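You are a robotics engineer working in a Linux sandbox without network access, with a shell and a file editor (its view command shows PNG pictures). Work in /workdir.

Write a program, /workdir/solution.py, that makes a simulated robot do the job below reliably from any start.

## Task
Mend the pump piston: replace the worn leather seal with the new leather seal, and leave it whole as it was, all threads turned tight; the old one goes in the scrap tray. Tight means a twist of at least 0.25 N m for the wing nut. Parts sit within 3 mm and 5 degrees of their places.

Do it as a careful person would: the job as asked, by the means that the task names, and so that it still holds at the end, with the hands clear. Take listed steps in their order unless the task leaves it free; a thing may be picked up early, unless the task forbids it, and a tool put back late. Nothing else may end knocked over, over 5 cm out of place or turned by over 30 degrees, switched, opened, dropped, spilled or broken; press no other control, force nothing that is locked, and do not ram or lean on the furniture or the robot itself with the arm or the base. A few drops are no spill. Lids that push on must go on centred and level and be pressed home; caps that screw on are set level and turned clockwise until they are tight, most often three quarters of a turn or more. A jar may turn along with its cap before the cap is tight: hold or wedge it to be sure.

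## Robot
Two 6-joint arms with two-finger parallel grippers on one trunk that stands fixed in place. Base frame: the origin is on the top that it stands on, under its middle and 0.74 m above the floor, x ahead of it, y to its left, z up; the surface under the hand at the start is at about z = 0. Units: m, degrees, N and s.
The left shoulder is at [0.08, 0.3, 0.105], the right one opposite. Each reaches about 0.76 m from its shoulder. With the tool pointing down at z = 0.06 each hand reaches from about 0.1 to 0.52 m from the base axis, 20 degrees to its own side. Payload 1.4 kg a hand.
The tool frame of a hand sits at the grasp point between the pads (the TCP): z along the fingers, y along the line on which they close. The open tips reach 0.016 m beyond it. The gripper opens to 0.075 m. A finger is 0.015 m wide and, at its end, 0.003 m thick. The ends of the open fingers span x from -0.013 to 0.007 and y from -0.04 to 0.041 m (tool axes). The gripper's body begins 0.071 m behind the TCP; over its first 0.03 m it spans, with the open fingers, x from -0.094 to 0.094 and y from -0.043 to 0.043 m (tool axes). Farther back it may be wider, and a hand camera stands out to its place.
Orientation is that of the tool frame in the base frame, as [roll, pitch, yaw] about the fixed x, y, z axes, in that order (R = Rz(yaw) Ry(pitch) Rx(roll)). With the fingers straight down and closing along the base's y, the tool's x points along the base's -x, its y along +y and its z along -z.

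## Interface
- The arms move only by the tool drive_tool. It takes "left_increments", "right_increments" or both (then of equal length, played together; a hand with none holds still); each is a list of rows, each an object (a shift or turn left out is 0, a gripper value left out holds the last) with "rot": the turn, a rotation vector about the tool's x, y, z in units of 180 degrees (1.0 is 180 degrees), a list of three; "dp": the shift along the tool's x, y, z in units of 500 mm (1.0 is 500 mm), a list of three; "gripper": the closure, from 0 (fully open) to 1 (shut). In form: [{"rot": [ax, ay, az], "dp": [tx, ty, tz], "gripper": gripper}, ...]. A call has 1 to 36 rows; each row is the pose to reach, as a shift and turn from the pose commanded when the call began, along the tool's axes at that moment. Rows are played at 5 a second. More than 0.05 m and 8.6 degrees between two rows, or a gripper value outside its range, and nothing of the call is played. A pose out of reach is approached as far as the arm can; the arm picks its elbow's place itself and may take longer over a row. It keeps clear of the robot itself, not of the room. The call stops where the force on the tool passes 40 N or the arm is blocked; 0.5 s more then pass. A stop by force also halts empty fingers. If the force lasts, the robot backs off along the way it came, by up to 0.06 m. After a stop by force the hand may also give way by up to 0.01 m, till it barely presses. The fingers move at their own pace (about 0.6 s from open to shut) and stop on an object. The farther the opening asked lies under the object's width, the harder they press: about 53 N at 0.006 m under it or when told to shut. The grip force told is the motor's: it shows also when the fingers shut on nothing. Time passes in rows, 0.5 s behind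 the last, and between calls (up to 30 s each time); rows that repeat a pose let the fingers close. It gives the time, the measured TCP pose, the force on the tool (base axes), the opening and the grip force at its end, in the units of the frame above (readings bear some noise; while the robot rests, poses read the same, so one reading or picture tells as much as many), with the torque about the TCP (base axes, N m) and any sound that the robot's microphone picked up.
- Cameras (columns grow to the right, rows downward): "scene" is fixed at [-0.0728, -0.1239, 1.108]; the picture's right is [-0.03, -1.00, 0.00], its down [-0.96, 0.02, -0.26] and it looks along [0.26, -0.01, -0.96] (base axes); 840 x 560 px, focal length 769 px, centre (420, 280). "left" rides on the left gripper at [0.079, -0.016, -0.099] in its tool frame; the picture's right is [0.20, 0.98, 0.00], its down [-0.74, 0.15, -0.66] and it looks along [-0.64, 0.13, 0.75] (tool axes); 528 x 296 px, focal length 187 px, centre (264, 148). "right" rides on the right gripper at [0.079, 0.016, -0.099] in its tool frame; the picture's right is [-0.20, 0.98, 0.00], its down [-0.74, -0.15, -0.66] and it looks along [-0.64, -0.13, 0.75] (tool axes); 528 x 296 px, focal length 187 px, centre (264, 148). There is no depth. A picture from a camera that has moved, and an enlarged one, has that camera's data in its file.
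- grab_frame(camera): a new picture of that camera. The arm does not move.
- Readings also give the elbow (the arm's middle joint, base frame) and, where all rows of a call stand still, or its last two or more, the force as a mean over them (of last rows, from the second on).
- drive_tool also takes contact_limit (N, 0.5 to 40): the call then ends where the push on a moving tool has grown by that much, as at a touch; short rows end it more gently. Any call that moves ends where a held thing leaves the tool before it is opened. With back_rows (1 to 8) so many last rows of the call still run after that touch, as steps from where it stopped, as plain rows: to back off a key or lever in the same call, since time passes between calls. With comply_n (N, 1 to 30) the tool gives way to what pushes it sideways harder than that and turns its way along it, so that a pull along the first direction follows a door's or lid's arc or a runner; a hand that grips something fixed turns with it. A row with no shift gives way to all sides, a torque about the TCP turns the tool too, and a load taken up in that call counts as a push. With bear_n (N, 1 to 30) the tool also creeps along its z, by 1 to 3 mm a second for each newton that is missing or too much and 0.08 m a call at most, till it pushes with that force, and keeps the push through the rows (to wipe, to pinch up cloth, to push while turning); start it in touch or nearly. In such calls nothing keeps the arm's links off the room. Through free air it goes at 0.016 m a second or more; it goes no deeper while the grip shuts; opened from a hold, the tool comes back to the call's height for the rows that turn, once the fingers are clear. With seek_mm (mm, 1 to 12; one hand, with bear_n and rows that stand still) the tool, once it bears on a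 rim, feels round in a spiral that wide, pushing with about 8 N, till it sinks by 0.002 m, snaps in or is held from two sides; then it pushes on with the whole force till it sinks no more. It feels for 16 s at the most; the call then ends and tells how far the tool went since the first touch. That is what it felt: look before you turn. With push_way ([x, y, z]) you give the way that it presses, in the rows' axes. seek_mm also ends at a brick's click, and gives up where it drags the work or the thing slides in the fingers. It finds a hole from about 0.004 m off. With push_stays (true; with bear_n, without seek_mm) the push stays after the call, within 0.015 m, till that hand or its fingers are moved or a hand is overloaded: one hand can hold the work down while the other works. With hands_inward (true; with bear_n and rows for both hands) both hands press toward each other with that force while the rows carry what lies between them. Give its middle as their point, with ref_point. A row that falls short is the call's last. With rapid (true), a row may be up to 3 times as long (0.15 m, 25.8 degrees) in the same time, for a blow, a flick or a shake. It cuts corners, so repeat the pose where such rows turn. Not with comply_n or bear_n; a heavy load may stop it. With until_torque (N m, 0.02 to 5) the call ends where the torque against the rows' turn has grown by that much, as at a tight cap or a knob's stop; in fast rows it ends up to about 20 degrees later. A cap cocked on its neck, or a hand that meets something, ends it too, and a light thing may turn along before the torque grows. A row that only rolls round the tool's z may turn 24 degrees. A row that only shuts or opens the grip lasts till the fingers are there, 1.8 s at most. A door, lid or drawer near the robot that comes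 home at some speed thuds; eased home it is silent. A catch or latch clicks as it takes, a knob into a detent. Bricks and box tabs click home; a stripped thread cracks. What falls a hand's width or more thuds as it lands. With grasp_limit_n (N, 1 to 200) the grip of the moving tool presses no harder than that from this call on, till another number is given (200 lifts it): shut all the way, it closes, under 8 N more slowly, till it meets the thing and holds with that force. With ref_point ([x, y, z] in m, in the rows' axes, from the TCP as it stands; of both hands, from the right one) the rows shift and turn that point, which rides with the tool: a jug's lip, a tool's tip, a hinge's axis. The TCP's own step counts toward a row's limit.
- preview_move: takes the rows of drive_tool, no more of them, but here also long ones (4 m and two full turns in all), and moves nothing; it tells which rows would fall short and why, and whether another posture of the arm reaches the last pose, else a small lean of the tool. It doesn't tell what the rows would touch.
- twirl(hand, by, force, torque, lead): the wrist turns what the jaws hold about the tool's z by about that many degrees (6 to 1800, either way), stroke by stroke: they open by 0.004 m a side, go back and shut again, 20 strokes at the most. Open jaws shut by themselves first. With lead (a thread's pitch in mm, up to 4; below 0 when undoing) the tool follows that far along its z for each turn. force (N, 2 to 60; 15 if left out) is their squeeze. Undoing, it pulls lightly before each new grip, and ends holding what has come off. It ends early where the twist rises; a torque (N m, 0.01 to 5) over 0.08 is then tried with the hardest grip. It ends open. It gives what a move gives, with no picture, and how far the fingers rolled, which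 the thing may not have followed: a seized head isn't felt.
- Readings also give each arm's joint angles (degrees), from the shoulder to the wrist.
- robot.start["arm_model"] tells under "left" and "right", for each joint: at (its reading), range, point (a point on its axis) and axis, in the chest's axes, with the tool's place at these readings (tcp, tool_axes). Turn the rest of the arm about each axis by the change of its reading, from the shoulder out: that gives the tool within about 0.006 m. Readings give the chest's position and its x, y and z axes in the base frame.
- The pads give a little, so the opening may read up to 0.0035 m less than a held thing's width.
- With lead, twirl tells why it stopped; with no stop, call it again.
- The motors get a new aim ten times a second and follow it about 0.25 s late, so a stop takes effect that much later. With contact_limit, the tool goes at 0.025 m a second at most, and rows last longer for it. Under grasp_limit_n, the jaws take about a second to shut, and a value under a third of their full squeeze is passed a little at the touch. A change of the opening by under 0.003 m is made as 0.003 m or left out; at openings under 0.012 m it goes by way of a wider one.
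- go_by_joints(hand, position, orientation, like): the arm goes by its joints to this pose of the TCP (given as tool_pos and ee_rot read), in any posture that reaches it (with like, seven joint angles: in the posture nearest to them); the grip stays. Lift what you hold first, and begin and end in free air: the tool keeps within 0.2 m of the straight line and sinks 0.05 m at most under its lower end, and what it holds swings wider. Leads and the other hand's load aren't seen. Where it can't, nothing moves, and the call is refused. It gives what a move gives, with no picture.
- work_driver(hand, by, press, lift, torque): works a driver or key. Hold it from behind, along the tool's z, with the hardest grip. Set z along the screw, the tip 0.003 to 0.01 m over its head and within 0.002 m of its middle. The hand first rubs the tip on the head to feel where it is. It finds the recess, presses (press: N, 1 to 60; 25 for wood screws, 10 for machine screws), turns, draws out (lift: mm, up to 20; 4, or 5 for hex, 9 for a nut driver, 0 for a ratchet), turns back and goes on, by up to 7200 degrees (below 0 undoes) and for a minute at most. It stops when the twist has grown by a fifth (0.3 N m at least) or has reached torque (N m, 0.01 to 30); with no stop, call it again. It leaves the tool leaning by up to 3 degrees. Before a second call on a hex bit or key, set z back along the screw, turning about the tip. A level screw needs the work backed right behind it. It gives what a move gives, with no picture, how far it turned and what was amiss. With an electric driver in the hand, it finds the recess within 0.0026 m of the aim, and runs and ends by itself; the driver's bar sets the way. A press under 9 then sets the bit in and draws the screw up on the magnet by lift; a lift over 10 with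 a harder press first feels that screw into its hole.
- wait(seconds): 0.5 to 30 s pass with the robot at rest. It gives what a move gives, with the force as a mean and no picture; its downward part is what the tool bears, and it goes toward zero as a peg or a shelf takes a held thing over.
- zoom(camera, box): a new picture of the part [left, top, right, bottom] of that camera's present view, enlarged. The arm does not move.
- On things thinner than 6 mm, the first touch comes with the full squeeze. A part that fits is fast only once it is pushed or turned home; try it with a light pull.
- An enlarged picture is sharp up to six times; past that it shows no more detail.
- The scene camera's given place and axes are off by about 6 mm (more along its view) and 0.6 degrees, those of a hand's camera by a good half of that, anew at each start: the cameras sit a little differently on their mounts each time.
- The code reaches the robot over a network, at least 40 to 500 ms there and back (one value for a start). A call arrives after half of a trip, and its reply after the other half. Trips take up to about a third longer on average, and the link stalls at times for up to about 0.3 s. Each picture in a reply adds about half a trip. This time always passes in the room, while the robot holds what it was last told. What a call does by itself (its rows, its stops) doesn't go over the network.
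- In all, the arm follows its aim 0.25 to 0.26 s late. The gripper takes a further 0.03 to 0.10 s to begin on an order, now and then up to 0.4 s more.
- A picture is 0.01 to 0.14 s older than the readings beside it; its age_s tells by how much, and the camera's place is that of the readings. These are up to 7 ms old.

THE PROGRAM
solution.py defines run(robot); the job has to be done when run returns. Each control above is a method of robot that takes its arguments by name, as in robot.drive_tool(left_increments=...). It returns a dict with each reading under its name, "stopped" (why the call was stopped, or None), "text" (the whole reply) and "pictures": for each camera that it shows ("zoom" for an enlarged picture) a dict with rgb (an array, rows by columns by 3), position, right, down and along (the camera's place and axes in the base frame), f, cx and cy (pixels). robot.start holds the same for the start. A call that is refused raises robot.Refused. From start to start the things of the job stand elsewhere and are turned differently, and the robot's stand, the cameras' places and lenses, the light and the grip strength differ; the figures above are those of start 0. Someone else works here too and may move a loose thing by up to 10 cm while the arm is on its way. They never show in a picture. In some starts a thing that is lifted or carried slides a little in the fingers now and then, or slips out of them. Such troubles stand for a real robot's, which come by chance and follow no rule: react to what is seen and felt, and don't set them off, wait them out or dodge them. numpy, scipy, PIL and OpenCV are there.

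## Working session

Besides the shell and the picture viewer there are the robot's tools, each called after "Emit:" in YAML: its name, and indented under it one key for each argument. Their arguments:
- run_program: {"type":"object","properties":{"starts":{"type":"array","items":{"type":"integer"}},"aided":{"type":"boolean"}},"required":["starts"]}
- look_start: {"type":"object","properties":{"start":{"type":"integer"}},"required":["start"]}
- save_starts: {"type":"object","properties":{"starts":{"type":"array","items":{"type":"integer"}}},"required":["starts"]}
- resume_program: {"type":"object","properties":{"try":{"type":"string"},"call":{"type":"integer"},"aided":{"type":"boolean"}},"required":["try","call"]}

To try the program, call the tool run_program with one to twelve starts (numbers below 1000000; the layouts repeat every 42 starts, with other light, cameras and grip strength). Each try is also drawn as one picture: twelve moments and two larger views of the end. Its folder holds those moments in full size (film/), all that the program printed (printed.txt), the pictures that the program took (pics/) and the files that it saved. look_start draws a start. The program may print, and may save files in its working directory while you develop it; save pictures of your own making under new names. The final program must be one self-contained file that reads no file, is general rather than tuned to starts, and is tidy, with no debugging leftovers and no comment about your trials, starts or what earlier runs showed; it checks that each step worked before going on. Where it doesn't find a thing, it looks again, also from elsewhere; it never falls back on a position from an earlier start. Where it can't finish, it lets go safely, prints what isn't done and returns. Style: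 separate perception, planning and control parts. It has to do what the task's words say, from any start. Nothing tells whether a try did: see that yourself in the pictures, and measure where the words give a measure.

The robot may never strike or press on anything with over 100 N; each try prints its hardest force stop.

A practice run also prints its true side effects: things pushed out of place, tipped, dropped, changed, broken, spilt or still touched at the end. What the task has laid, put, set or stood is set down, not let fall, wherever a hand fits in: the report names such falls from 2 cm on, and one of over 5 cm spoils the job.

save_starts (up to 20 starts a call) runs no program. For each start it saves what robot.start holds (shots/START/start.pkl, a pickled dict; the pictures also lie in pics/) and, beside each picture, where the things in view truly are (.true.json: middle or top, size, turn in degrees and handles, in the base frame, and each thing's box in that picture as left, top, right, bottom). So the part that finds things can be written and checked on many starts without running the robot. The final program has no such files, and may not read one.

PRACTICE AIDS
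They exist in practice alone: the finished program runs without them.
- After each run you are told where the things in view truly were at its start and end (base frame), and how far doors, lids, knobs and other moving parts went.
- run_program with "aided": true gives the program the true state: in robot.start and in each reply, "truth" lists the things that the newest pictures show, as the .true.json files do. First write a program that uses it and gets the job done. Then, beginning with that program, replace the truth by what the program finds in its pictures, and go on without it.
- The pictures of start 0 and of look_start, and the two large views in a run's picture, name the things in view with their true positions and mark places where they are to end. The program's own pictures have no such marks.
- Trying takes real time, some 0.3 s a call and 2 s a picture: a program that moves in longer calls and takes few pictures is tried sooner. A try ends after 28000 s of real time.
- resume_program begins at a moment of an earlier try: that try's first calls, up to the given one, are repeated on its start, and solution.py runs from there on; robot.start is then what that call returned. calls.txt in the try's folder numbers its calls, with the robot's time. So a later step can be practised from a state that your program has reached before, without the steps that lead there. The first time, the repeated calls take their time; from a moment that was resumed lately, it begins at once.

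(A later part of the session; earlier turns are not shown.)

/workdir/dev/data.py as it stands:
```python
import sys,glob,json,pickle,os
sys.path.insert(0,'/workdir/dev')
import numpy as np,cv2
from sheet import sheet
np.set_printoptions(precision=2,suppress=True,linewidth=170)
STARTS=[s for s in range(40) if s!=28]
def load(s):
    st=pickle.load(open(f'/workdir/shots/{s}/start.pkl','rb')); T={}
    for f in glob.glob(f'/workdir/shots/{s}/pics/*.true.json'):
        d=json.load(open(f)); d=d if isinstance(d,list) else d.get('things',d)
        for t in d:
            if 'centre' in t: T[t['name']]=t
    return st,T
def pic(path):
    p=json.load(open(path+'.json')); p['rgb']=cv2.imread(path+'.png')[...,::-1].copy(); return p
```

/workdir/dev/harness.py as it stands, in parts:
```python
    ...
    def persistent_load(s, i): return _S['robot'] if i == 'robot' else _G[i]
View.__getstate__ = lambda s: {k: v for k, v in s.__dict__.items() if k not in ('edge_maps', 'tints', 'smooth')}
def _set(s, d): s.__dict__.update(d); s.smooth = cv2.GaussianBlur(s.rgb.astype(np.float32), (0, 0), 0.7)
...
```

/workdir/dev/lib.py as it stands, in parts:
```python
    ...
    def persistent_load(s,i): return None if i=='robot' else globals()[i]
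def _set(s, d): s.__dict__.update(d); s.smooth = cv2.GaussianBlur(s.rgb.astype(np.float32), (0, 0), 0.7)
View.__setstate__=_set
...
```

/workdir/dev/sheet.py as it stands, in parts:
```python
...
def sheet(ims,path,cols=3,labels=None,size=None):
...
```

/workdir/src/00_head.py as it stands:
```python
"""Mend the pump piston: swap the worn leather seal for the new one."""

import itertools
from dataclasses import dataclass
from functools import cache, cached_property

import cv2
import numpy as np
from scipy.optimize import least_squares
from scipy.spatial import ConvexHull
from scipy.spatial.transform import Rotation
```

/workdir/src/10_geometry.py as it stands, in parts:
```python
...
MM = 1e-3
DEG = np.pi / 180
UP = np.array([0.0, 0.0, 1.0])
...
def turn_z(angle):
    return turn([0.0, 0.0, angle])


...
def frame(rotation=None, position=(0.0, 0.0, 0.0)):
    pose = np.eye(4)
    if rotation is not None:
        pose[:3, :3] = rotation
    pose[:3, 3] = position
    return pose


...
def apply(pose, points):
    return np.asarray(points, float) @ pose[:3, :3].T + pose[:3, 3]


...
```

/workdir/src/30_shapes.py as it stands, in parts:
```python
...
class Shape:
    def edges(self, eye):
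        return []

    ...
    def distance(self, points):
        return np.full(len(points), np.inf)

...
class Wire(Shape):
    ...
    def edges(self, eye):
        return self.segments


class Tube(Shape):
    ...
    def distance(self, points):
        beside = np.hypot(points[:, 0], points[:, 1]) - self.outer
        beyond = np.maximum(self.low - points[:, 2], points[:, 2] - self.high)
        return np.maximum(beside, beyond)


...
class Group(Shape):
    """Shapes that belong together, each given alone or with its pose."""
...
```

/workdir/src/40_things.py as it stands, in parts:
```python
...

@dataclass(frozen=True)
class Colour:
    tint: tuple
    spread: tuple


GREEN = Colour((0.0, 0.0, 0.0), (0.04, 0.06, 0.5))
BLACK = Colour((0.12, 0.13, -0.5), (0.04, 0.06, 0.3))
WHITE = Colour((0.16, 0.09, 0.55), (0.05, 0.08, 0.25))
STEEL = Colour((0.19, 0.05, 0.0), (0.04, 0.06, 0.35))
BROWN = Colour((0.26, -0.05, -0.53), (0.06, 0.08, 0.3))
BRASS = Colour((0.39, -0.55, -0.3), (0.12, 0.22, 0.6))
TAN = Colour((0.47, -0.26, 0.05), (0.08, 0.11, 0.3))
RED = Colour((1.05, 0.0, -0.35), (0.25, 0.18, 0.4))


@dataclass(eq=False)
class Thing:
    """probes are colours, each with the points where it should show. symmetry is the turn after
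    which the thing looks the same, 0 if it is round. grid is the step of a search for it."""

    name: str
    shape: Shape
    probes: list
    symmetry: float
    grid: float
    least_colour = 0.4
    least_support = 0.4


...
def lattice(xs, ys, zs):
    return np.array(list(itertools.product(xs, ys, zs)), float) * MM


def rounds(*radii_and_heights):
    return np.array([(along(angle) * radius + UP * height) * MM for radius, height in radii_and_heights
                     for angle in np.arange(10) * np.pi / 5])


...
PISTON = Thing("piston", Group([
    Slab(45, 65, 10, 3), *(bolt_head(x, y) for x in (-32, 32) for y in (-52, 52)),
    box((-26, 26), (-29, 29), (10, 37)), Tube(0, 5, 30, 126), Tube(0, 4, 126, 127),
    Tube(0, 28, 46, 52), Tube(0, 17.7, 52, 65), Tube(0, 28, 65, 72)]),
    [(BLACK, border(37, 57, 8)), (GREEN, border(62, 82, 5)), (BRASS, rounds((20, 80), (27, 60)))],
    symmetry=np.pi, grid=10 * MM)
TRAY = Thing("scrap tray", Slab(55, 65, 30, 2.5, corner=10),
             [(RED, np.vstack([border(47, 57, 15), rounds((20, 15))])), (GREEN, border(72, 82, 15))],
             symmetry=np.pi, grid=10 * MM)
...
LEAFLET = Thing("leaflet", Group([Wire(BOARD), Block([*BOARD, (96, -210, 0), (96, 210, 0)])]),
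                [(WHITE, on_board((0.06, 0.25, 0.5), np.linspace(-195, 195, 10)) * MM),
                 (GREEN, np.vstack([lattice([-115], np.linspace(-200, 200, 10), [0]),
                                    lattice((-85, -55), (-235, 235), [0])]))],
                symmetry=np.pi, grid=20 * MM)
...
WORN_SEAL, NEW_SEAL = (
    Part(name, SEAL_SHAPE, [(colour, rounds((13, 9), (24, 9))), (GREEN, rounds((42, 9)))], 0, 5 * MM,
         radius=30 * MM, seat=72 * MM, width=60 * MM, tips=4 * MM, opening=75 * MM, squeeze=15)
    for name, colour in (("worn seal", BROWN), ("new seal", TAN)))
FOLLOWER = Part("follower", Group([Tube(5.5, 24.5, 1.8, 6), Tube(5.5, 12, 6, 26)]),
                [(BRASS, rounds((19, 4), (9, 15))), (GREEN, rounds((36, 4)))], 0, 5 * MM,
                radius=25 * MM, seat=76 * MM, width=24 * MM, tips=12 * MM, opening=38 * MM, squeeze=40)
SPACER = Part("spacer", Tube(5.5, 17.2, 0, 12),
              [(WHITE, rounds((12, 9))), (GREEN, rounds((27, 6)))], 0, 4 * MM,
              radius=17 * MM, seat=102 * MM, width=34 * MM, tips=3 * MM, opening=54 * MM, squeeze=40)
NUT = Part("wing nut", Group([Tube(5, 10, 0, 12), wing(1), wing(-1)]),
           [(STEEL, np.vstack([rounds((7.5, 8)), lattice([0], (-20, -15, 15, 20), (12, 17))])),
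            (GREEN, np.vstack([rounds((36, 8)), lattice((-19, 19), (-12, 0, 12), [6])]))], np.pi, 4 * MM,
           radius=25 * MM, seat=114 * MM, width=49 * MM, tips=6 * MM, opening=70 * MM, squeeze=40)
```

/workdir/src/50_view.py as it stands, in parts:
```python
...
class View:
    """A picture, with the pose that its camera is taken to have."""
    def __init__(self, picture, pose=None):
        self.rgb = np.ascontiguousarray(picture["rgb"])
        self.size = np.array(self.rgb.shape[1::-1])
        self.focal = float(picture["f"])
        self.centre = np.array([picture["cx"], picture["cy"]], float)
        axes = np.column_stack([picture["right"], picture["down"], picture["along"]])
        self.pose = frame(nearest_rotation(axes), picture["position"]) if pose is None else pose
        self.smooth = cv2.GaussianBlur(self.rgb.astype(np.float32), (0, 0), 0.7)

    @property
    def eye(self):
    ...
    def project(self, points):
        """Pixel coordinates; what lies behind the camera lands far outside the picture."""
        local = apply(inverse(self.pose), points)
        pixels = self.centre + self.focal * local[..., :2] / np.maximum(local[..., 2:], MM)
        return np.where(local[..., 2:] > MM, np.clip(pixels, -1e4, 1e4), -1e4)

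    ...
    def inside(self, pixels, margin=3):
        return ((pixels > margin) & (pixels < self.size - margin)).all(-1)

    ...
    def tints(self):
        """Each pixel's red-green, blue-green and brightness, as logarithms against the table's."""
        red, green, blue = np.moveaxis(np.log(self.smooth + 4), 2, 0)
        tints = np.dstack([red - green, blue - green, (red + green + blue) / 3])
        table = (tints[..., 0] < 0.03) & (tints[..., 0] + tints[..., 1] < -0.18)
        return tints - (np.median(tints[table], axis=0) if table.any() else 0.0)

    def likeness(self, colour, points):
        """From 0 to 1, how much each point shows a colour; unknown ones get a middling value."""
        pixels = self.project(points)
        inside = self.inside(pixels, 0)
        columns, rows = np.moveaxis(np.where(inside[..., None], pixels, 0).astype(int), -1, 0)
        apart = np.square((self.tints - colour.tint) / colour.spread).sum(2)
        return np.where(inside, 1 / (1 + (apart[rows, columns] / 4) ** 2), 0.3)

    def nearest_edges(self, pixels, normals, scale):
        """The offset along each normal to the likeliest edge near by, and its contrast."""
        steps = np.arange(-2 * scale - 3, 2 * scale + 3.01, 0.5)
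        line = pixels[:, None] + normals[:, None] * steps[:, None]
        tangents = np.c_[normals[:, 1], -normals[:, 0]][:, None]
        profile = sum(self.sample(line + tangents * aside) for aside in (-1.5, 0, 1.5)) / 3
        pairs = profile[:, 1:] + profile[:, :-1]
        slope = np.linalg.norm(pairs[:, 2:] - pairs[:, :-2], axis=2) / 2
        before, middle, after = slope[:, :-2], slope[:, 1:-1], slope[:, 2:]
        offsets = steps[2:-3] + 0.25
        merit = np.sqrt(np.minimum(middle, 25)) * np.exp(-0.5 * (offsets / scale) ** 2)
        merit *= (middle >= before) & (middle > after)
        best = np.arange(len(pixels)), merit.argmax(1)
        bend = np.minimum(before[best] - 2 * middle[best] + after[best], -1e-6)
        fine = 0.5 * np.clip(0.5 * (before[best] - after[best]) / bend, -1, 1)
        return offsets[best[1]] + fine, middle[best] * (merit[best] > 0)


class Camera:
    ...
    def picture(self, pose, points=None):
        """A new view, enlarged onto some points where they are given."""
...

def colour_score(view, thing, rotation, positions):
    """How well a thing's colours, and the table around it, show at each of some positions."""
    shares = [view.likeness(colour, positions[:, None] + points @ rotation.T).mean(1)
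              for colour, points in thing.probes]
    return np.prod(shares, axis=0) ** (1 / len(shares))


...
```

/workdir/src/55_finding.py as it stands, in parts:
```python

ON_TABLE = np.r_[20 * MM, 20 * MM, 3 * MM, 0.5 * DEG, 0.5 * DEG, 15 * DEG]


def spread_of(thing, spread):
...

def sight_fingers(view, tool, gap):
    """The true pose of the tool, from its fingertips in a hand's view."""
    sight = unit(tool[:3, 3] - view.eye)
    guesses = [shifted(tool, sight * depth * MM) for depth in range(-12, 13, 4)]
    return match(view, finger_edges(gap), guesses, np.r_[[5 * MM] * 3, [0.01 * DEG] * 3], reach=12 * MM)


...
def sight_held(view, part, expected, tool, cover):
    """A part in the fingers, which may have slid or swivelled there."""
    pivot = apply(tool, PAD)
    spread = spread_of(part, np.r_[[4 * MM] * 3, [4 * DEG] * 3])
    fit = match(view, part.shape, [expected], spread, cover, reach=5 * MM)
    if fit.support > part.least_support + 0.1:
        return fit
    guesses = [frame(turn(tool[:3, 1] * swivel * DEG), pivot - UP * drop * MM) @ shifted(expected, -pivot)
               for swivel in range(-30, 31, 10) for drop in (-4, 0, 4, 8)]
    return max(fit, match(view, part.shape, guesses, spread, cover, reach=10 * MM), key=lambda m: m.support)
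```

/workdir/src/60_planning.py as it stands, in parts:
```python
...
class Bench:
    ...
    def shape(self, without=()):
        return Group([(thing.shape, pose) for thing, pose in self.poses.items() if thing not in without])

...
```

```bash
cd /workdir; grep -v "match" runs/017_start8/log.txt | cut -c1-170
```

```text
674.3 #341 look foot [ 313.2 -177.    -0.4] height 115.49 yaw 92.3 hand 91.7
682.1 #347 shut F[2. 0. 1.] Tz -0.01 gap 48.1/58
683.7 #348 in cmd 81.7 hand 83.0 F[-2. -2. -0.] Tz 0.13 gap 48.1/58 T [0.27, -0.56, 0.13]
683.7 #349 look foot [ 313.  -176.6   -0.3] height 115.61 yaw 84.0 hand 83.0
686.2 #350 in cmd 71.7 hand 73.2 F[-2. -1.  0.] Tz 0.13 gap 48.1/58 T [0.14, -0.5, 0.13]
687.8 #351 in cmd 61.7 hand 62.9 F[-2. -1. -0.] Tz 0.15 gap 48.1/58 T [0.06, -0.38, 0.15]
689.4 #352 in cmd 51.7 hand 53.2 F[-1. -1. -0.] Tz 0.13 gap 48.1/58 T [0.02, 0.04, 0.13]
691.0 #353 in cmd 41.7 hand 43.6 F[-0. -1. -1.] Tz 0.18 gap 48.1/58 T [0.06, 0.19, 0.18]
691.0 #354 look foot [ 313.1 -177.    -0.6] height 115.15 yaw 45.1 hand 43.6
693.2 #355 in cmd 39.2 hand 41.2 F[ 0. -1.  0.] Tz 0.18 gap 48.1/58 T [0.02, 0.09, 0.18]
694.6 #356 in cmd 36.7 hand 38.6 F[-2. -0.  1.] Tz 0.22 gap 48.1/57 T [0.01, 0.1, 0.22]
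696.0 #357 in cmd 34.2 hand 36.6 F[-2. -0. -1.] Tz 0.22 gap 48.1/58 T [-0.03, -0.05, 0.22]
697.3 #358 in cmd 31.7 hand 34.2 F[-2. -0.  0.] Tz 0.26 gap 48.1/58 T [-0.05, -0.05, 0.26]
697.3 #359 look foot [ 313.1 -177.1   -0.7] height 115.11 yaw 35.6 hand 34.2
699.6 #360 in cmd 29.2 hand 31.7 F[-1.  0.  1.] Tz 0.30 gap 48.1/58 T [-0.07, 0.02, 0.3]
701.0 #361 in cmd 26.7 hand 29.4 F[-2. -1. -0.] Tz 0.25 gap 48.1/58 T [-0.09, -0.05, 0.25]
702.4 #362 in cmd 24.2 hand 26.9 F[-2. -0. -0.] Tz 0.26 gap 48.1/58 T [-0.04, 0.01, 0.26]
703.8 #363 in cmd 21.7 hand 24.8 F[-1. -0.  1.] Tz 0.32 gap 48.1/58 T [-0.05, 0.05, 0.32]
703.8 #364 look foot [ 313.2 -177.2   -0.6] height 114.96 yaw 27.0 hand 24.8
706.1 #365 in cmd 19.2 hand 22.6 F[-2.  2.  1.] Tz 0.39 gap 48.1/59 T [-0.21, -0.11, 0.39]
707.5 #366 in cmd 16.7 hand 20.6 F[-1. -2.  0.] Tz 0.44 gap 48.1/58 T [-0.09, 0.01, 0.44]
707.5 #367 look foot [ 313.3 -177.4   -0.7] height 114.92 yaw 21.9 hand 20.6
709.8 #368 in cmd 14.2 hand 18.4 F[-2. -0.  1.] Tz 0.49 gap 48.1/58 T [-0.18, -0.02, 0.49]
709.8 #369 look foot [ 313.2 -177.5   -0.6] height 114.92 yaw 20.3 hand 18.4
711.9 #370 in cmd 11.7 hand 16.1 F[-2.  1.  0.] Tz 0.56 gap 48.1/58 T [-0.12, 0.01, 0.56]
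711.9 #371 look foot [ 313.2 -177.4   -0.5] height 114.85 yaw 18.2 hand 16.1
714.2 #372 in cmd 9.2 hand 14.0 F[-3.  0. -0.] Tz 0.61 gap 48.1/58 T [-0.13, -0.05, 0.61]
714.2 #373 look foot [ 313.2 -177.4   -0.5] height 114.88 yaw 15.5 hand 14.0
716.3 #374 in cmd 6.7 hand 11.8 F[-0. -1.  0.] Tz 0.68 gap 48.1/58 T [-0.05, 0.09, 0.68]
716.3 #375 look foot [ 313.2 -177.2   -0.5] height 114.85 yaw 13.9 hand 11.8
718.5 #376 in cmd 4.2 hand 9.6 F[-0. -1.  2.] Tz 0.74 gap 48.1/58 T [0.01, 0.1, 0.74]
718.5 #377 look foot [ 313.1 -177.3   -0.5] height 114.84 yaw 11.3 hand 9.6
720.6 #378 in cmd 1.7 hand 7.7 F[ 0. -0.  2.] Tz 0.78 gap 48.1/58 T [0.02, 0.08, 0.78]
720.6 #379 look foot [ 313.2 -177.2   -0.4] height 114.81 yaw 9.7 hand 7.7
723.0 #380 in cmd -0.8 hand 5.6 F[-1. -1.  2.] Tz 0.83 gap 48.1/58 T [-0.06, 0.12, 0.83]
723.0 #381 look foot [ 313.  -177.2   -0.4] height 114.74 yaw 7.6 hand 5.6
725.1 #382 in cmd -3.3 hand 3.4 F[-1. -1.  3.] Tz 0.91 gap 48.1/58 T [0.0, 0.1, 0.91]
725.1 #383 look foot [ 313.1 -177.3   -0.2] height 114.71 yaw 5.1 hand 3.4
727.4 #384 in cmd -5.8 hand 1.5 F[ 1. -1.  1.] Tz 0.98 gap 48.1/58 T [0.02, 0.08, 0.98]
727.4 #385 look foot [ 313.3 -177.3   -0.3] height 114.58 yaw 3.6 hand 1.5
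729.6 #386 in cmd -8.3 hand -0.8 F[ 0. -0.  1.] Tz 1.04 gap 48.1/58 T [-0.02, 0.08, 1.04]
729.6 #387 look foot [ 313.2 -177.4   -0.3] height 114.57 yaw 2.0 hand -0.8
731.7 #388 in cmd -10.8 hand -3.4 F[1. 0. 5.] Tz 1.00 gap 48.1/57 T [0.02, -0.04, 1.0]
731.7 #389 look foot [ 313.2 -177.4   -0.2] height 114.51 yaw 1.6 hand -3.4
734.1 #390 in cmd -13.3 hand -6.1 F[-1. -1.  1.] Tz 0.91 gap 48.1/58 T [-0.01, -0.02, 0.91]
734.1 #391 look foot [ 313.2 -177.3   -0.3] height 114.55 yaw 0.3 hand -6.1
736.2 #392 in cmd -15.8 hand -9.1 F[-2. -1. -0.] Tz 0.89 gap 48.1/58 T [-0.01, 0.03, 0.89]
736.2 #393 look foot [ 313.2 -177.1   -0.4] height 114.48 yaw 0.1 hand -9.1
738.6 #394 in cmd -18.3 hand -12.7 F[-1.  1.  2.] Tz 0.70 gap 47.7/56 T [-0.01, 0.05, 0.7]
738.6 #395 look foot [ 313.  -177.    -0.2] height 114.37 yaw -0.4 hand -12.7
740.9 #396 in cmd -20.8 hand -16.6 F[-1.  0.  2.] Tz 0.49 gap 47.4/54 T [-0.04, -0.02, 0.49]
740.9 #397 look foot [ 313.2 -176.9   -0.3] height 114.62 yaw -1.3 hand -16.6
743.1 #398 !! drive_tool  stopped in row 3 (right hand): the held thing left the tool; the commanded pose is now the measured one
743.1 #398 in cmd -23.3 hand -22.4 F[1. 1. 0.] Tz 0.11 gap 31.4/58 T [-0.21, -0.02, 0.11]
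744.1 #399 relaxed cmd -23.3 hand -22.5 F[ 0. -0.  0.] Tz -0.04 gap 31.4/58 T [0.18, -0.03, -0.04]
745.3 #400 set_gap F[-0.  0. -0.] Tz 0.03 gap 75.1/0
745.3 #401 look foot [ 312.5 -176.    -0. ] height 114.32 yaw 4.5 hand -22.5
747.5 #402 glide r n2 err [ 2.1 -0.6  1.7] q [-0.2 -0.1 -0.3 -0.2  0.4  0.8] at [ 314. -177.  139.] F[-1. -0. -1.] Tz -0.09 gap 75.1/0
747.5 #403 look foot [ 312.1 -175.1   -0. ] height 114.76 yaw 5.5 hand 3.5
750.5 #405 trim True err [ 0.  -0.7  1.2]
752.3 #406 shut F[ 0. -0.  0.] Tz -0.01 gap 48.5/38
758.0 #411 shut F[0. 0. 0.] Tz 0.02 gap 48.1/57
759.5 #412 out cmd 5.5 hand 3.8 F[-1. -1. -0.] Tz -0.19 gap 48.1/57 T [0.12, 0.03, -0.19]
760.9 #413 out cmd 7.5 hand 4.0 F[-2. -0.  1.] Tz -0.42 gap 48.1/57 T [0.0, 0.03, -0.42]
762.2 #414 out cmd 9.5 hand 4.4 F[-2.  1.  1.] Tz -0.75 gap 48.1/57 T [-0.04, -0.05, -0.75]
763.6 #415 out cmd 11.5 hand 5.8 F[1. 0. 3.] Tz -0.78 gap 48.1/57 T [-0.01, 0.02, -0.78]
765.0 #416 out cmd 13.5 hand 8.2 F[1. 1. 3.] Tz -0.68 gap 48.1/57 T [-0.06, -0.04, -0.68]
766.4 #417 out cmd 15.5 hand 10.7 F[-1.  0.  2.] Tz -0.66 gap 48.1/57 T [-0.09, -0.13, -0.66]
767.8 #418 out cmd 17.5 hand 12.9 F[0. 1. 3.] Tz -0.57 gap 48.1/57 T [-0.02, -0.06, -0.57]
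769.2 #419 out cmd 19.5 hand 15.6 F[0. 1. 2.] Tz -0.53 gap 48.1/56 T [-0.18, -0.16, -0.53]
770.5 #420 out cmd 21.5 hand 17.7 F[-2.  0.  0.] Tz -0.47 gap 48.1/56 T [-0.1, -0.15, -0.47]
772.0 #421 out cmd 23.5 hand 19.8 F[1. 0. 3.] Tz -0.45 gap 48.1/56 T [0.01, 0.01, -0.45]
773.3 #422 out cmd 25.5 hand 22.3 F[-1. -0.  1.] Tz -0.36 gap 48.1/57 T [-0.04, -0.04, -0.36]
774.7 #423 out cmd 27.5 hand 24.3 F[-0.  1.  1.] Tz -0.34 gap 48.1/57 T [0.0, 0.03, -0.34]
776.1 #424 out cmd 29.5 hand 26.8 F[-0.  1.  2.] Tz -0.30 gap 48.1/57 T [-0.08, -0.07, -0.3]
777.5 #425 out cmd 31.5 hand 28.9 F[ 2. -0.  2.] Tz -0.25 gap 48.1/56 T [0.07, 0.03, -0.25]
778.9 #426 out cmd 33.5 hand 31.3 F[1. 1. 3.] Tz -0.24 gap 48.1/57 T [-0.06, -0.01, -0.24]
780.3 #427 out cmd 35.5 hand 33.0 F[1. 0. 2.] Tz -0.25 gap 48.1/56 T [0.05, 0.04, -0.25]
781.6 #428 out cmd 37.5 hand 35.1 F[ 1. -0.  3.] Tz -0.20 gap 48.1/56 T [-0.01, 0.1, -0.2]
783.1 #429 out cmd 39.5 hand 37.0 F[ 1. -0.  1.] Tz -0.17 gap 48.1/57 T [0.07, 0.16, -0.17]
784.4 #430 out cmd 41.5 hand 39.3 F[ 1. -0.  2.] Tz -0.15 gap 48.1/57 T [0.1, 0.21, -0.15]
785.8 #431 out cmd 43.5 hand 41.3 F[1. 1. 3.] Tz -0.17 gap 48.1/57 T [0.06, 0.22, -0.17]
787.2 #432 out cmd 45.5 hand 43.3 F[2. 0. 2.] Tz -0.21 gap 48.1/56 T [0.07, 0.29, -0.21]
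788.6 #433 out cmd 47.5 hand 45.4 F[ 1. -0.  2.] Tz -0.19 gap 48.1/56 T [0.08, 0.23, -0.19]
789.8 #434 set_gap F[1. 0. 2.] Tz -0.01 gap 75.1/0
789.8 #435 look foot [ 312.7 -175.5   -0.4] height 115.35 yaw 48.4 hand 45.5
789.8 #435 end; real 466 cpu 12
789.8 #435 left errors [0. 0. 0. 0. 0. 0. 0. 0. 0. 0. 0. 0. 0. 0. 0.] lead [0.3  0.78 1.2  1.03 1.15 1.   0.4  0.85 0.58 1.15 1.15 1.  ] break [1.7 1.7 1.7 1.7 1.7 1.7]
789.8 #435 right errors [ 0.98 -0.27  0.07  1.28  1.22 -1.1   0.95  0.28 -1.16 -0.36 -0.14 -0.97 -0.4   1.2  -0.18] lead [0.39 1.61 1.71 1.44 1.36 1.42 0.35 0.88 0.77 1.3
```

```bash
cd /workdir && cat dev/sheet.py; for r in 015_start10 015_start8 015_start0 015_start1; do echo $r; grep -A7 "see_on_table\| find " runs/$r/log.txt | grep "see_on_table\|find\|match\|->" | sed 's/  */ /g' | cut -c1-105 | head -40; done
```

```text
import numpy as np,cv2
def sheet(ims,path,cols=3,labels=None,size=None):
    out=[]
    for i,im in enumerate(ims):
        im=np.ascontiguousarray(im[...,::-1]).astype(np.uint8)
        if size: im=cv2.resize(im,size,interpolation=cv2.INTER_AREA)
        if labels: cv2.putText(im,str(labels[i]),(3,14),0,0.45,(0,255,255),1)
        out.append(im)
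    while len(out)%cols: out.append(out[0]*0)
    cv2.imwrite(path,np.vstack([np.hstack(out[i:i+cols]) for i in range(0,len(out),cols)]))
015_start10
406.8 #235 see_on_table wing nut
406.8 #236 match nut pic 236 sup 0.74 seen 1.00 at [191.5 77.9 1.8] d [-1.8 6.3 1.8 -0.2 0. 1.2]
406.8 #236 match nut pic 236 sup 0.19 seen 1.00 at [207.4 73.5 0.9] d [-5.9 14. 0.9 -0. 0.1 -2.3]
406.8 #237 match nut pic 237 sup 0.72 seen 1.00 at [192. 75.7 -2.1] d [-3.2 2.2 -2.1 -0.1 0.1 0.8]
406.8 #237 match nut pic 237 sup 0.12 seen 1.00 at [31.8 29.9 -0.3] d [-7.4 0.3 -0.3 -0. 0. -0.1]
406.8 #237 match nut pic 237 sup 0.27 seen 0.59 at [346.3 120.4 -0.2] d [ 3.1 -1.2 -0.2 -0. 0. 15.7]
406.8 #237 -> False
406.8 #237 find wing nut
410.5 #238 see_on_table wing nut
410.5 #239 match nut pic 239 sup 0.79 seen 1.00 at [191.9 78.7 -0.2] d [-1.3 3.2 -0.2 -0.3 0. 1.6]
410.5 #239 match nut pic 239 sup 0.19 seen 1.00 at [177.6 78.8 0.8] d [ 4.4 -0.8 0.8 -0. -0. -0.5]
410.5 #239 match nut pic 239 sup 0.21 seen 1.00 at [210.3 77.1 -0.1] d [-2.9 -2.4 -0.1 -0.1 0. -2.2]
410.5 #239 -> True
410.5 #239 -> (left 0.262)
430.6 #250 see_on_table spacer
430.6 #251 match spacer pic 251 sup 0.97 seen 1.00 at [190.7 -3.1 4.5] d [-1.7 2.4 4.5 -0.3 -0.1 0. ]
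430.6 #251 match spacer pic 251 sup 0.19 seen 1.00 at [194.8 -11. 3.8] d [-9.6 14.5 3.8 0. -0. -0. ]
430.6 #251 match spacer pic 251 sup 0.22 seen 1.00 at [190.5 -2.9 -1.5] d [ -1.9 -17.4 -1.5 -0.1 -0. -0. 
430.6 #251 -> True
430.6 #251 -> (left 0.262)
450.2 #262 see_on_table follower
450.2 #263 match follower pic 263 sup 0.91 seen 1.00 at [433.7 157.3 -3.9] d [-4.5 1.2 -3.9 0.3 -0.3 0. ]
450.2 #263 match follower pic 263 sup 0.91 seen 1.00 at [433.7 157.3 -3.9] d [20.5 6.2 -3.9 0.3 -0.3 0. ]
450.2 #263 match follower pic 263 sup 0.11 seen 1.00 at [419.7 170.2 0.1] d [ 1.5 -10.9 0.1 -0. 0. 0. ]
450.2 #263 -> True
450.2 #263 -> (right 0.384)
495.5 #284 see_on_table scrap tray
495.5 #285 match tray pic 285 sup 0.96 seen 0.67 at [ 330.2 -198.3 -4.7] d [ -3.9 -12.2 -4.7 0. 0.1 0. ]
495.5 #285 match tray pic 285 sup 0.23 seen 0.55 at [ 328.5 -213.4 -3.5] d [ 4.3 22.7 -3.5 0.1 0.1 3. ]
495.5 #285 match tray pic 285 sup 0.81 seen 0.77 at [ 337.9 -197.2 -0.7] d [-36.2 18.9 -0.7 -0. 0.1 0.2]
495.5 #285 -> True
498.7 #287 match seal pic 287 sup 0.63 seen 1.00 at [ 327.2 -199.5 40.3] d [-0.2 -0. 0.1 -0. 0. -0. ]
519.1 #294 see_on_table new seal
519.1 #295 match seal pic 295 sup 0.86 seen 1.00 at [332. 193.9 -2. ] d [ 4. -4.2 -2. 0.4 0.1 -0. ]
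519.1 #295 match seal pic 295 sup 0.20 seen 1.00 at [334.8 191.5 -2.1] d [-13.2 8.4 -2.1 0.1 0.1 0. ]
519.1 #295 match seal pic 295 sup 0.10 seen 1.00 at [341.2 195.2 0.5] d [-11.8 -12.9 0.5 -0.1 -0.1 0. ]
519.1 #295 -> True
553.0 #322 see_on_table follower
553.0 #323 match follower pic 323 sup 0.91 seen 1.00 at [432.7 156.3 -4.1] d [-6. -1. -4.1 0.3 -0.3 0. ]
553.0 #323 match follower pic 323 sup 0.91 seen 1.00 at [432.7 156.3 -4.1] d [19. 9. -4.1 0.3 -0.3 0. ]
015_start8
202.4 #99 see_on_table wing nut
202.4 #100 match nut pic 100 sup 0.84 seen 1.00 at [293.6 -38.7 1.8] d [-5. -2.4 1.8 -0. 0.1 -1.9]
202.4 #100 match nut pic 100 sup 0.28 seen 1.00 at [307.8 -44.4 -3.2] d [-6.8 4. -3.2 0.1 0.1 -3.6]
202.4 #100 match nut pic 100 sup 0.20 seen 1.00 at [286.6 -24.2 -0.9] d [ 4. -3.9 -0.9 0. -0. 0.9]
202.4 #100 -> True
202.4 #100 -> (right 0.140)
225.6 #111 see_on_table spacer
225.6 #112 match spacer pic 112 sup 0.93 seen 1.00 at [194. -76.9 2. ] d [-2.3 2.3 2. 0.2 -0. -0. ]
225.6 #112 match spacer pic 112 sup 0.12 seen 1.00 at [183.6 -77.9 -0.3] d [ 3.3 -10.7 -0.3 -0. -0. -0. ]
225.6 #112 match spacer pic 112 sup 0.93 seen 1.00 at [194. -76.9 2. ] d [ -2.3 -21.7 2. 0.2 -0. -0. ]
225.6 #112 -> True
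225.6 #112 -> (right 0.140)
249.2 #123 see_on_table follower
249.2 #124 match follower pic 124 sup 0.90 seen 1.00 at [ 431.3 -216.8 -2.8] d [-4.6 -0.1 -2.8 -0.1 -0.2 
249.2 #124 match follower pic 124 sup 0.16 seen 1.00 at [ 421.5 -229.9 -3.6] d [-9.3 11.8 -3.6 0.3 -0. 0.
249.2 #124 match follower pic 124 sup 0.90 seen 1.00 at [ 431.3 -216.8 -2.8] d [20.4 -5.1 -2.8 -0.1 -0.2 
249.2 #124 -> True
249.2 #124 -> (right 0.000)
266.9 #132 see_on_table scrap tray
266.9 #133 match tray pic 133 sup 0.42 seen 0.70 at [ 341.2 -451.7 -1.8] d [ 3.9 -4.9 -1.8 -0. 0. 2.8]
266.9 #133 match tray pic 133 sup 0.30 seen 0.68 at [ 359.4 -413.5 -0.7] d [ 12.2 -16.7 -0.7 0. -0. 1.5]
266.9 #133 match tray pic 133 sup 0.41 seen 0.63 at [ 355.6 -462.2 -4.1] d [-11.7 24.6 -4.1 0. -0. -0.8]
266.9 #133 -> False
278.0 #140 see_on_table worn seal
278.0 #141 match seal pic 141 sup 0.75 seen 1.00 at [ 270.5 -317. 0.3] d [ 5.2 -0.6 0.3 -0.2 0. 0. ]
278.0 #141 match seal pic 141 sup 0.32 seen 1.00 at [ 277. -318.8 -8.5] d [-13.3 -7.4 -8.5 -0.1 0.4 0. ]
278.0 #141 match seal pic 141 sup 0.08 seen 1.00 at [ 267.6 -325.8 -1.5] d [-2.7 15.6 -1.5 0.1 0.1 -0. ]
278.0 #141 -> True
278.0 #141 find scrap tray
281.1 #142 see_on_table scrap tray
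281.1 #143 match tray pic 143 sup 0.90 seen 1.00 at [ 344.4 -449.9 -1.8] d [-2.9 6.9 -1.8 0.1 -0.2 1.1]
281.1 #143 match tray pic 143 sup 0.65 seen 1.00 at [ 345.6 -434.4 -3.3] d [-11.7 -27.7 -3.3 0. 0.1 1. ]
281.1 #143 match tray pic 143 sup 0.46 seen 1.00 at [ 335.1 -460. -2.2] d [-12.2 46.8 -2.2 -0. -0. 1. ]
281.1 #143 -> True
281.1 #143 -> (right 0.000)
287.5 #144 see_on_table worn seal
287.5 #145 match seal pic 145 sup 0.76 seen 1.00 at [ 270.8 -315.9 -0.1] d [ 0.3 -4. -0.1 -0.3 0.1 -0. ]
287.5 #145 match seal pic 145 sup 0.16 seen 1.00 at [ 274.3 -319.1 5.1] d [ 3.8 17.8 5.1 -0.1 -0. 0. ]
287.5 #145 match seal pic 145 sup 0.04 seen 1.00 at [ 256.6 -319.3 -2.5] d [11. 7.6 -2.5 0.1 -0. -0. ]
287.5 #145 -> True
015_start0
204.8 #92 see_on_table wing nut
204.8 #93 match nut pic 93 sup 0.80 seen 1.00 at [268.7 -39. 2.4] d [-4.8 -3.7 2.4 0. 0.1 2. ]
204.8 #93 match nut pic 93 sup 0.19 seen 1.00 at [284. -52.2 -3.5] d [ 2.5 3.1 -3.5 0. -0. -2.8]
204.8 #93 match nut pic 93 sup 0.18 seen 1.00 at [263. -20.1 2.3] d [-6.5 -4.8 2.3 0. 0. 3.1]
204.8 #93 -> True
204.8 #93 -> (None None)
015_start1
277.1 #116 see_on_table wing nut
277.1 #117 match nut pic 117 sup 0.78 seen 1.00 at [191.4 31.2 1.2] d [-1.4 2.7 1.2 -0.1 -0.1 -0.3]
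277.1 #117 match nut pic 117 sup 0.19 seen 1.00 at [179.8 19.8 -0.5] d [ 3.1 3.3 -0.5 0. -0. 3.2]
277.1 #117 match nut pic 117 sup 0.21 seen 1.00 at [207.7 33.4 0.4] d [-5.1 1. 0.4 0. -0. 1.1]
277.1 #117 -> True
277.1 #117 -> (left 0.140)
306.5 #129 see_on_table spacer
306.5 #130 match spacer pic 130 sup 0.93 seen 1.00 at [310.6 210.3 -0.2] d [-6.1 2.4 -0.2 0.1 -0. 0. ]
306.5 #130 match spacer pic 130 sup 0.93 seen 1.00 at [310.6 210.3 -0.2] d [13.9 6.4 -0.2 0.1 -0. -0. ]
306.5 #130 match spacer pic 130 sup 0.93 seen 1.00 at [310.6 210.3 -0.2] d [ 9.9 -13.6 -0.2 0.1 -0. -0. ]
306.5 #130 -> True
306.5 #130 -> (left 0.262)
333.2 #141 see_on_table follower
333.2 #142 match follower pic 142 sup 0.84 seen 1.00 at [187.6 -49.5 -0.2] d [-5.1 9.9 -0.2 -0.3 0.1 0. ]
333.2 #142 match follower pic 142 sup 0.13 seen 1.00 at [193.6 -44.9 1. ] d [ -9.1 -10.5 1. 0. -0.1 -0. ]
333.2 #142 match follower pic 142 sup 0.84 seen 1.00 at [187.6 -49.5 -0.2] d [20. -5.1 -0.2 -0.3 0.1 0. ]
333.2 #142 -> True
333.2 #142 -> (left 0.611)
357.1 #150 see_on_table scrap tray
357.1 #151 match tray pic 151 sup 0.64 seen 0.74 at [ 348.3 -198.7 -9.1] d [-7. 2.1 -9.1 0.1 0.1 0.4]
357.1 #151 match tray pic 151 sup 0.23 seen 0.68 at [ 356.3 -152.6 -1.9] d [ 1. -1.9 -1.9 -0. 0.1 0.2]
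357.1 #151 match tray pic 151 sup 0.20 seen 0.76 at [ 321.3 -209.9 -0.2] d [16. 10.8 -0.2 0.1 -0. 2.8]
357.1 #151 -> True
361.5 #153 match seal pic 153 sup 0.56 seen 0.98 at [ 348.3 -194.9 24. ] d [ 0.1 -0.2 -0.1 -0.1 -0. -0. ]
382.9 #162 see_on_table worn seal
382.9 #163 match seal pic 163 sup 0.71 seen 1.00 at [351.1 290.1 -0.9] d [ 5.8 -4.3 -0.9 0.7 0.2 -0. ]
382.9 #163 match seal pic 163 sup 0.71 seen 1.00 at [351.1 290.1 -0.9] d [-14.2 10.7 -0.9 0.7 0.2 0. ]
382.9 #163 match seal pic 163 sup 0.08 seen 1.00 at [342.2 285.2 1.3] d [11.8 10.8 1.3 0.2 -0.1 0. ]
382.9 #163 -> True
382.9 #163 -> (left 0.506)
388.6 #164 see_on_table worn seal
388.6 #165 match seal pic 165 sup 0.74 seen 1.00 at [351.1 291. -1. ] d [-5. 5.9 -1. 0.7 0.2 -0. ]
388.6 #165 match seal pic 165 sup 0.30 seen 1.00 at [342.9 291.9 3.5] d [ 6.8 -8.1 3.5 -0.5 0.3 0. ]
388.6 #165 match seal pic 165 sup 0.18 seen 1.00 at [351.2 294.2 -0.6] d [ -9.9 -15.8 -0.6 -0. 0.2 0. ]
388.6 #165 -> True
406.8 #172 see_on_table scrap tray
406.8 #173 match tray pic 173 sup 0.84 seen 0.65 at [ 350.3 -209.5 1.9] d [ 12. -10.8 1.9 -0.4 0.1 0.2]
406.8 #173 match tray pic 173 sup 0.23 seen 0.78 at [ 353.9 -172.4 -5.3] d [-14.4 -13.8 -5.3 0. 0.2 -4.7]
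406.8 #173 match tray pic 173 sup 0.36 seen 0.57 at [ 343.3 -351.4 6. ] d [ 25. -82.7 6. -0.3 0.2 -1.2]
406.8 #173 -> True
```

```bash
cd /workdir && cat > dev/t.py <<'E'
from lib import *
L=[('015_start10',237),('015_start10',236),('015_start8',133),('015_start1',151),('015_start1',173),('015_start10',285)]
sheet([cv2.imread(f'runs/{r}/fit{k:03d}.jpg')[...,::-1] for r,k in L],'view/a.png',cols=2,labels=L,size=(640,359))
E
PYTHONPATH=$PYTHONPATH:dev python dev/t.py
```

```text
(no output)
```

View /workdir/view/a.png

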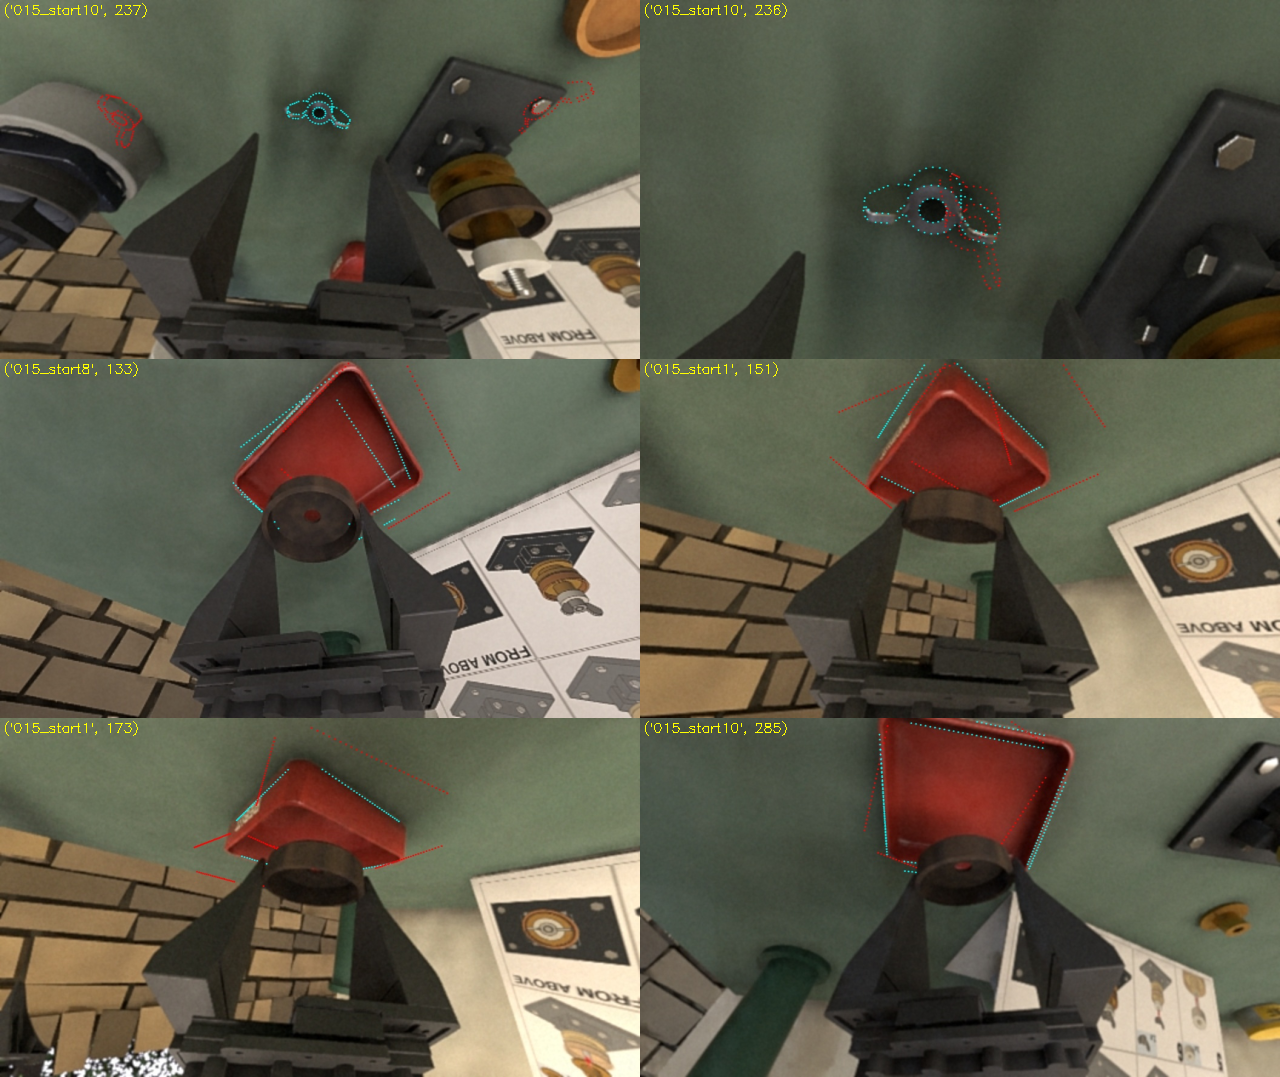

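```bash
cd /workdir && cp -r src /workdir/dev/src_015 && python - <<'E'
def sub(p, a, b):
    s=open(p).read(); assert s.count(a)==1,(p,a,s.count(a)); open(p,'w').write(s.replace(a,b))
def between(p, a, b, new):
    s=open(p).read(); i=s.index(a); j=s.index(b,i) if b else len(s); open(p,'w').write(s[:i]+new+s[j:])

p='src/00_head.py'
sub(p,"import itertools\n","import copy\nimport itertools\n")

p='src/40_things.py'
between(p,"@dataclass(frozen=True)\nclass Colour","GREEN =",'''@dataclass(frozen=True)
class Colour:
    """Called with a view, it tells from 0 to 1 how much each pixel shows this colour."""

    tint: tuple
    spread: tuple

    def __call__(self, view):
        return 1 / (1 + (np.square((view.tints - self.tint) / self.spread).sum(2) / 4) ** 2)


''')
sub(p,"STEEL = Colour((0.19, 0.05, 0.0), (0.04, 0.06, 0.35))\n","")
sub(p,"RED = Colour((1.05, 0.0, -0.35), (0.25, 0.18, 0.4))\n",'''RED = Colour((1.05, 0.0, -0.35), (0.25, 0.18, 0.4))


def ground(view):
    """The table, or the tray's floor."""
    return np.maximum(GREEN(view), RED(view))


def polish(view):
    """Bright steel mirrors what is around it, and shows only by its many edges."""
    return np.clip(cv2.GaussianBlur(np.max(view.edge_maps, axis=0), (0, 0), 2.5) / 2 - 0.25, 0, 1)
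''')
sub(p,"(GREEN, rounds((42, 9)))], 0, 5 * MM,","(ground, rounds((42, 9)))], 0, 5 * MM,")
sub(p,"(GREEN, rounds((36, 4)))","(ground, rounds((36, 4)))")
sub(p,"(GREEN, rounds((27, 6)))","(ground, rounds((27, 6)))")
between(p,"           [(STEEL,","           radius=25 * MM, seat=114",'''           [(polish, np.vstack([rounds((7.5, 8)), lattice([0], (-20, -15, 15, 20), (12, 17))])),
            (GREEN, rounds((36, 8)))], np.pi, 5 * MM,
''')
sub(p,"opening=70 * MM, squeeze=40)","opening=70 * MM, squeeze=60)")
sub(p,"    least_colour = 0.4\n    least_support = 0.4\n","")

p='src/50_view.py'
sub(p,"""        self.smooth = cv2.GaussianBlur(self.rgb.astype(np.float32), (0, 0), 0.7)
""","""        self.smooth = cv2.GaussianBlur(self.rgb.astype(np.float32), (0, 0), 0.7)
        self.maps = {}
""")
between(p,"        apart = np.square((self.tints","    def nearest_edges",'''        if colour not in self.maps:
            self.maps[colour] = colour(self)
        return np.where(inside, self.maps[colour][rows, columns], 0.3)

    def reds(self):
        """The same view with nothing in it but the silhouettes of what is red."""
        view = copy.copy(self)
        view.smooth = np.dstack([np.clip(self.tints[..., 0] - 0.3, 0, 0.45) * 200] * 3).astype(np.float32)
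        vars(view).pop("edge_maps", None)
        return view

''')
between(p,"def colour_score",None,"")
s=open(p).read().rstrip()+"\n"; open(p,'w').write(s)

p='src/55_finding.py'
between(p,"\n\nON_TABLE","def sight_fingers",'''

LEAST_SUPPORT = 0.45
ON_TABLE = np.r_[20 * MM, 20 * MM, 3 * MM, 0.5 * DEG, 0.5 * DEG, 15 * DEG]


def spread_of(thing, spread):
    """Keeps a round thing from turning about its own axis in a fit."""
    return spread if thing.symmetry else np.r_[spread[:5], 0.01 * DEG]


def turned(pose, angles):
    return [pose @ frame(turn_z(angle * DEG)) for angle in angles]


def surroundings(thing, pose, margin=20 * MM):
    """The corners of a box around a thing, for a view to take in."""
    points = np.vstack([points for points, _ in thing.shape.edges(UP)])
    spans = zip(points.min(0) - margin, points.max(0) + margin)
    return apply(pose, list(itertools.product(*spans)))


def colour_score(view, thing, rotation, positions):
    """How well a thing's colours, and the table around it, show at each of some positions."""
    shares = [view.likeness(colour, positions[:, None] + points @ rotation.T).mean(1)
              for colour, points in thing.probes]
    return np.prod(shares, axis=0) ** (1 / len(shares))


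def sweep(view, thing, centre, radius, others):
    """The likeliest poses of a thing on the table around centre, by colour, the best first."""
    steps = np.arange(-radius, radius + MM, thing.grid)
    spots = np.array(list(itertools.product(steps, steps, [0.0]))) + centre * [1, 1, 0]
    spots = spots[(np.linalg.norm(spots - centre, axis=1) <= radius) & (spots[:, 0] > 0.03)]
    spots = spots[view.inside(view.project(spots), -60) & (others.distance(spots + UP * 4 * MM) > 5 * MM)]
    yaws = np.arange(0, thing.symmetry - DEG, 10 * DEG) if thing.symmetry else [0.0]
    scores = np.array([colour_score(view, thing, turn_z(yaw), spots) for yaw in yaws])
    for _ in range(5):
        if scores.max(initial=0) < 0.35:
            break
        yaw, spot = np.unravel_index(scores.argmax(), scores.shape)
        yield frame(turn_z(yaws[yaw]), spots[spot])
        scores[:, np.linalg.norm(spots - spots[spot], axis=1) < 5 * thing.grid] = 0


def sight_standing(view, thing, guess, cover, shape=None):
    """The pose of a thing that stands about where it is guessed to, or None."""
    turns = [0] if not thing.symmetry else range(0, 180, 10) if thing is NUT else range(-20, 21, 5)
    fit = match(view.reds() if thing is TRAY else view, shape or thing.shape, turned(guess, turns),
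                spread_of(thing, ON_TABLE), cover, reach=10 * MM + 2 * thing.grid)
    return fit.pose if fit.support * min(1.0, 2 * fit.seen) > LEAST_SUPPORT else None


def search(picture, thing, centre, radius, cover, others, shape=None):
    """Looks for a thing's colours around centre, then closely for its shape. Gives its pose or None.

    picture gives a view, enlarged onto some points if it is given any."""
    for guess in sweep(picture(), thing, centre, radius, others):
        pose = sight_standing(picture(surroundings(thing, guess, 30 * MM)), thing, guess, cover, shape)
        if pose is not None:
            return pose
    return None


''')
sub(p,"fit.support > part.least_support + 0.1","fit.support > LEAST_SUPPORT + 0.05")
E
cat > dev/t.py <<'E'
from lib import *
import time
OLD=Group([PISTON.shape,*((p.shape,frame(None,UP*p.seat)) for p in (WORN_SEAL,FOLLOWER,SPACER))])
_m=match; last=[]
def match(*a,**k):
    m=_m(*a,**k); last.append(round(m.support*min(1,2*m.seen),2)); return m
for s in STARTS[::1]:
    st,T=load(s); v=View(st['pictures']['scene']); out=[]; t=time.time()
    for th,name in ((PISTON,'piston body'),(NEW_SEAL,'new leather seal'),(TRAY,'scrap tray'),(LEAFLET,'leaflet')):
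        last.clear()
        p=search(lambda pts=None:v,th,np.array([.3,0,0]),.62,Shape(),Shape(),OLD if th is PISTON else None)
        e='?' if name not in T else 'none' if p is None else '%.0f'%(np.linalg.norm(p[:2,3]-T[name]['centre'][:2])*1e3)
        out.append('%s %s'%(e,last))
    print(s,' | '.join(out),'%.0fs'%(time.time()-t))
E
sed -i 's/^def _set(s, d): s.__dict__.update(d);/def _set(s, d): s.__dict__.update(d); s.maps = {};/' dev/lib.py dev/harness.py; sed -i "s/('edge_maps', 'tints', 'smooth')/('edge_maps', 'tints', 'smooth', 'maps')/" dev/harness.py
python dev/t.py
```

```text
Traceback (most recent call last):
  File "<stdin>", line 65, in <module>
  File "<stdin>", line 4, in between
ValueError: substring not found
Traceback (most recent call last):
  File "/workdir/dev/t.py", line 11, in <module>
    p=search(lambda pts=None:v,th,np.array([.3,0,0]),.62,Shape(),Shape(),OLD if th is PISTON else None)
      ^^^^^^
NameError: name 'search' is not defined
```

```bash
cd /workdir && grep -n "^def \|^ON_TABLE\|^class " src/50_view.py src/55_finding.py; tail -5 src/50_view.py; head -8 src/55_finding.py
```

```text
src/50_view.py:4:class View:
src/50_view.py:93:class Camera:
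src/50_view.py:114:class Match:
src/50_view.py:120:def edges_in_sight(view, shape, pose, cover):
src/50_view.py:128:def slide(view, shape, pose, cover, reach):
src/50_view.py:146:def align(view, shape, pose, spread, cover, scales=(5, 3.5, 2.5, 2, 1.5, 1.2, 1.2)):
src/50_view.py:173:def match(view, shape, guesses, spread, cover=Shape(), reach=15 * MM, swing=False):
src/55_finding.py:2:ON_TABLE = np.r_[20 * MM, 20 * MM, 3 * MM, 0.5 * DEG, 0.5 * DEG, 15 * DEG]
src/55_finding.py:5:def spread_of(thing, spread):
src/55_finding.py:10:def turned(pose, angles):
src/55_finding.py:14:def around(pose, half, low, high):
src/55_finding.py:19:def candidates(view, thing, centre, radius, cover=Shape()):
src/55_finding.py:31:def sight_fingers(view, tool, gap):
src/55_finding.py:38:def sight_piston(view, shape, expected, cover, rough):
src/55_finding.py:48:def sight_on_rod(view, part, foot, heights, yaws, cover):
src/55_finding.py:58:def sight_held(view, part, expected, tool, cover):
            pose = shifted(pose, ray * sight[2] / ray[2] - sight)
        tried.append((score, pose))
    tried.sort(key=lambda entry: -entry[0])
    return max((align(view, shape, pose, spread, cover) for _, pose in tried[:3]),
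               key=lambda found: found.support)

ON_TABLE = np.r_[20 * MM, 20 * MM, 3 * MM, 0.5 * DEG, 0.5 * DEG, 15 * DEG]


def spread_of(thing, spread):
    """Keeps a round thing from turning about its own axis in a fit."""
    return spread if thing.symmetry else np.r_[spread[:5], 0.01 * DEG]
```

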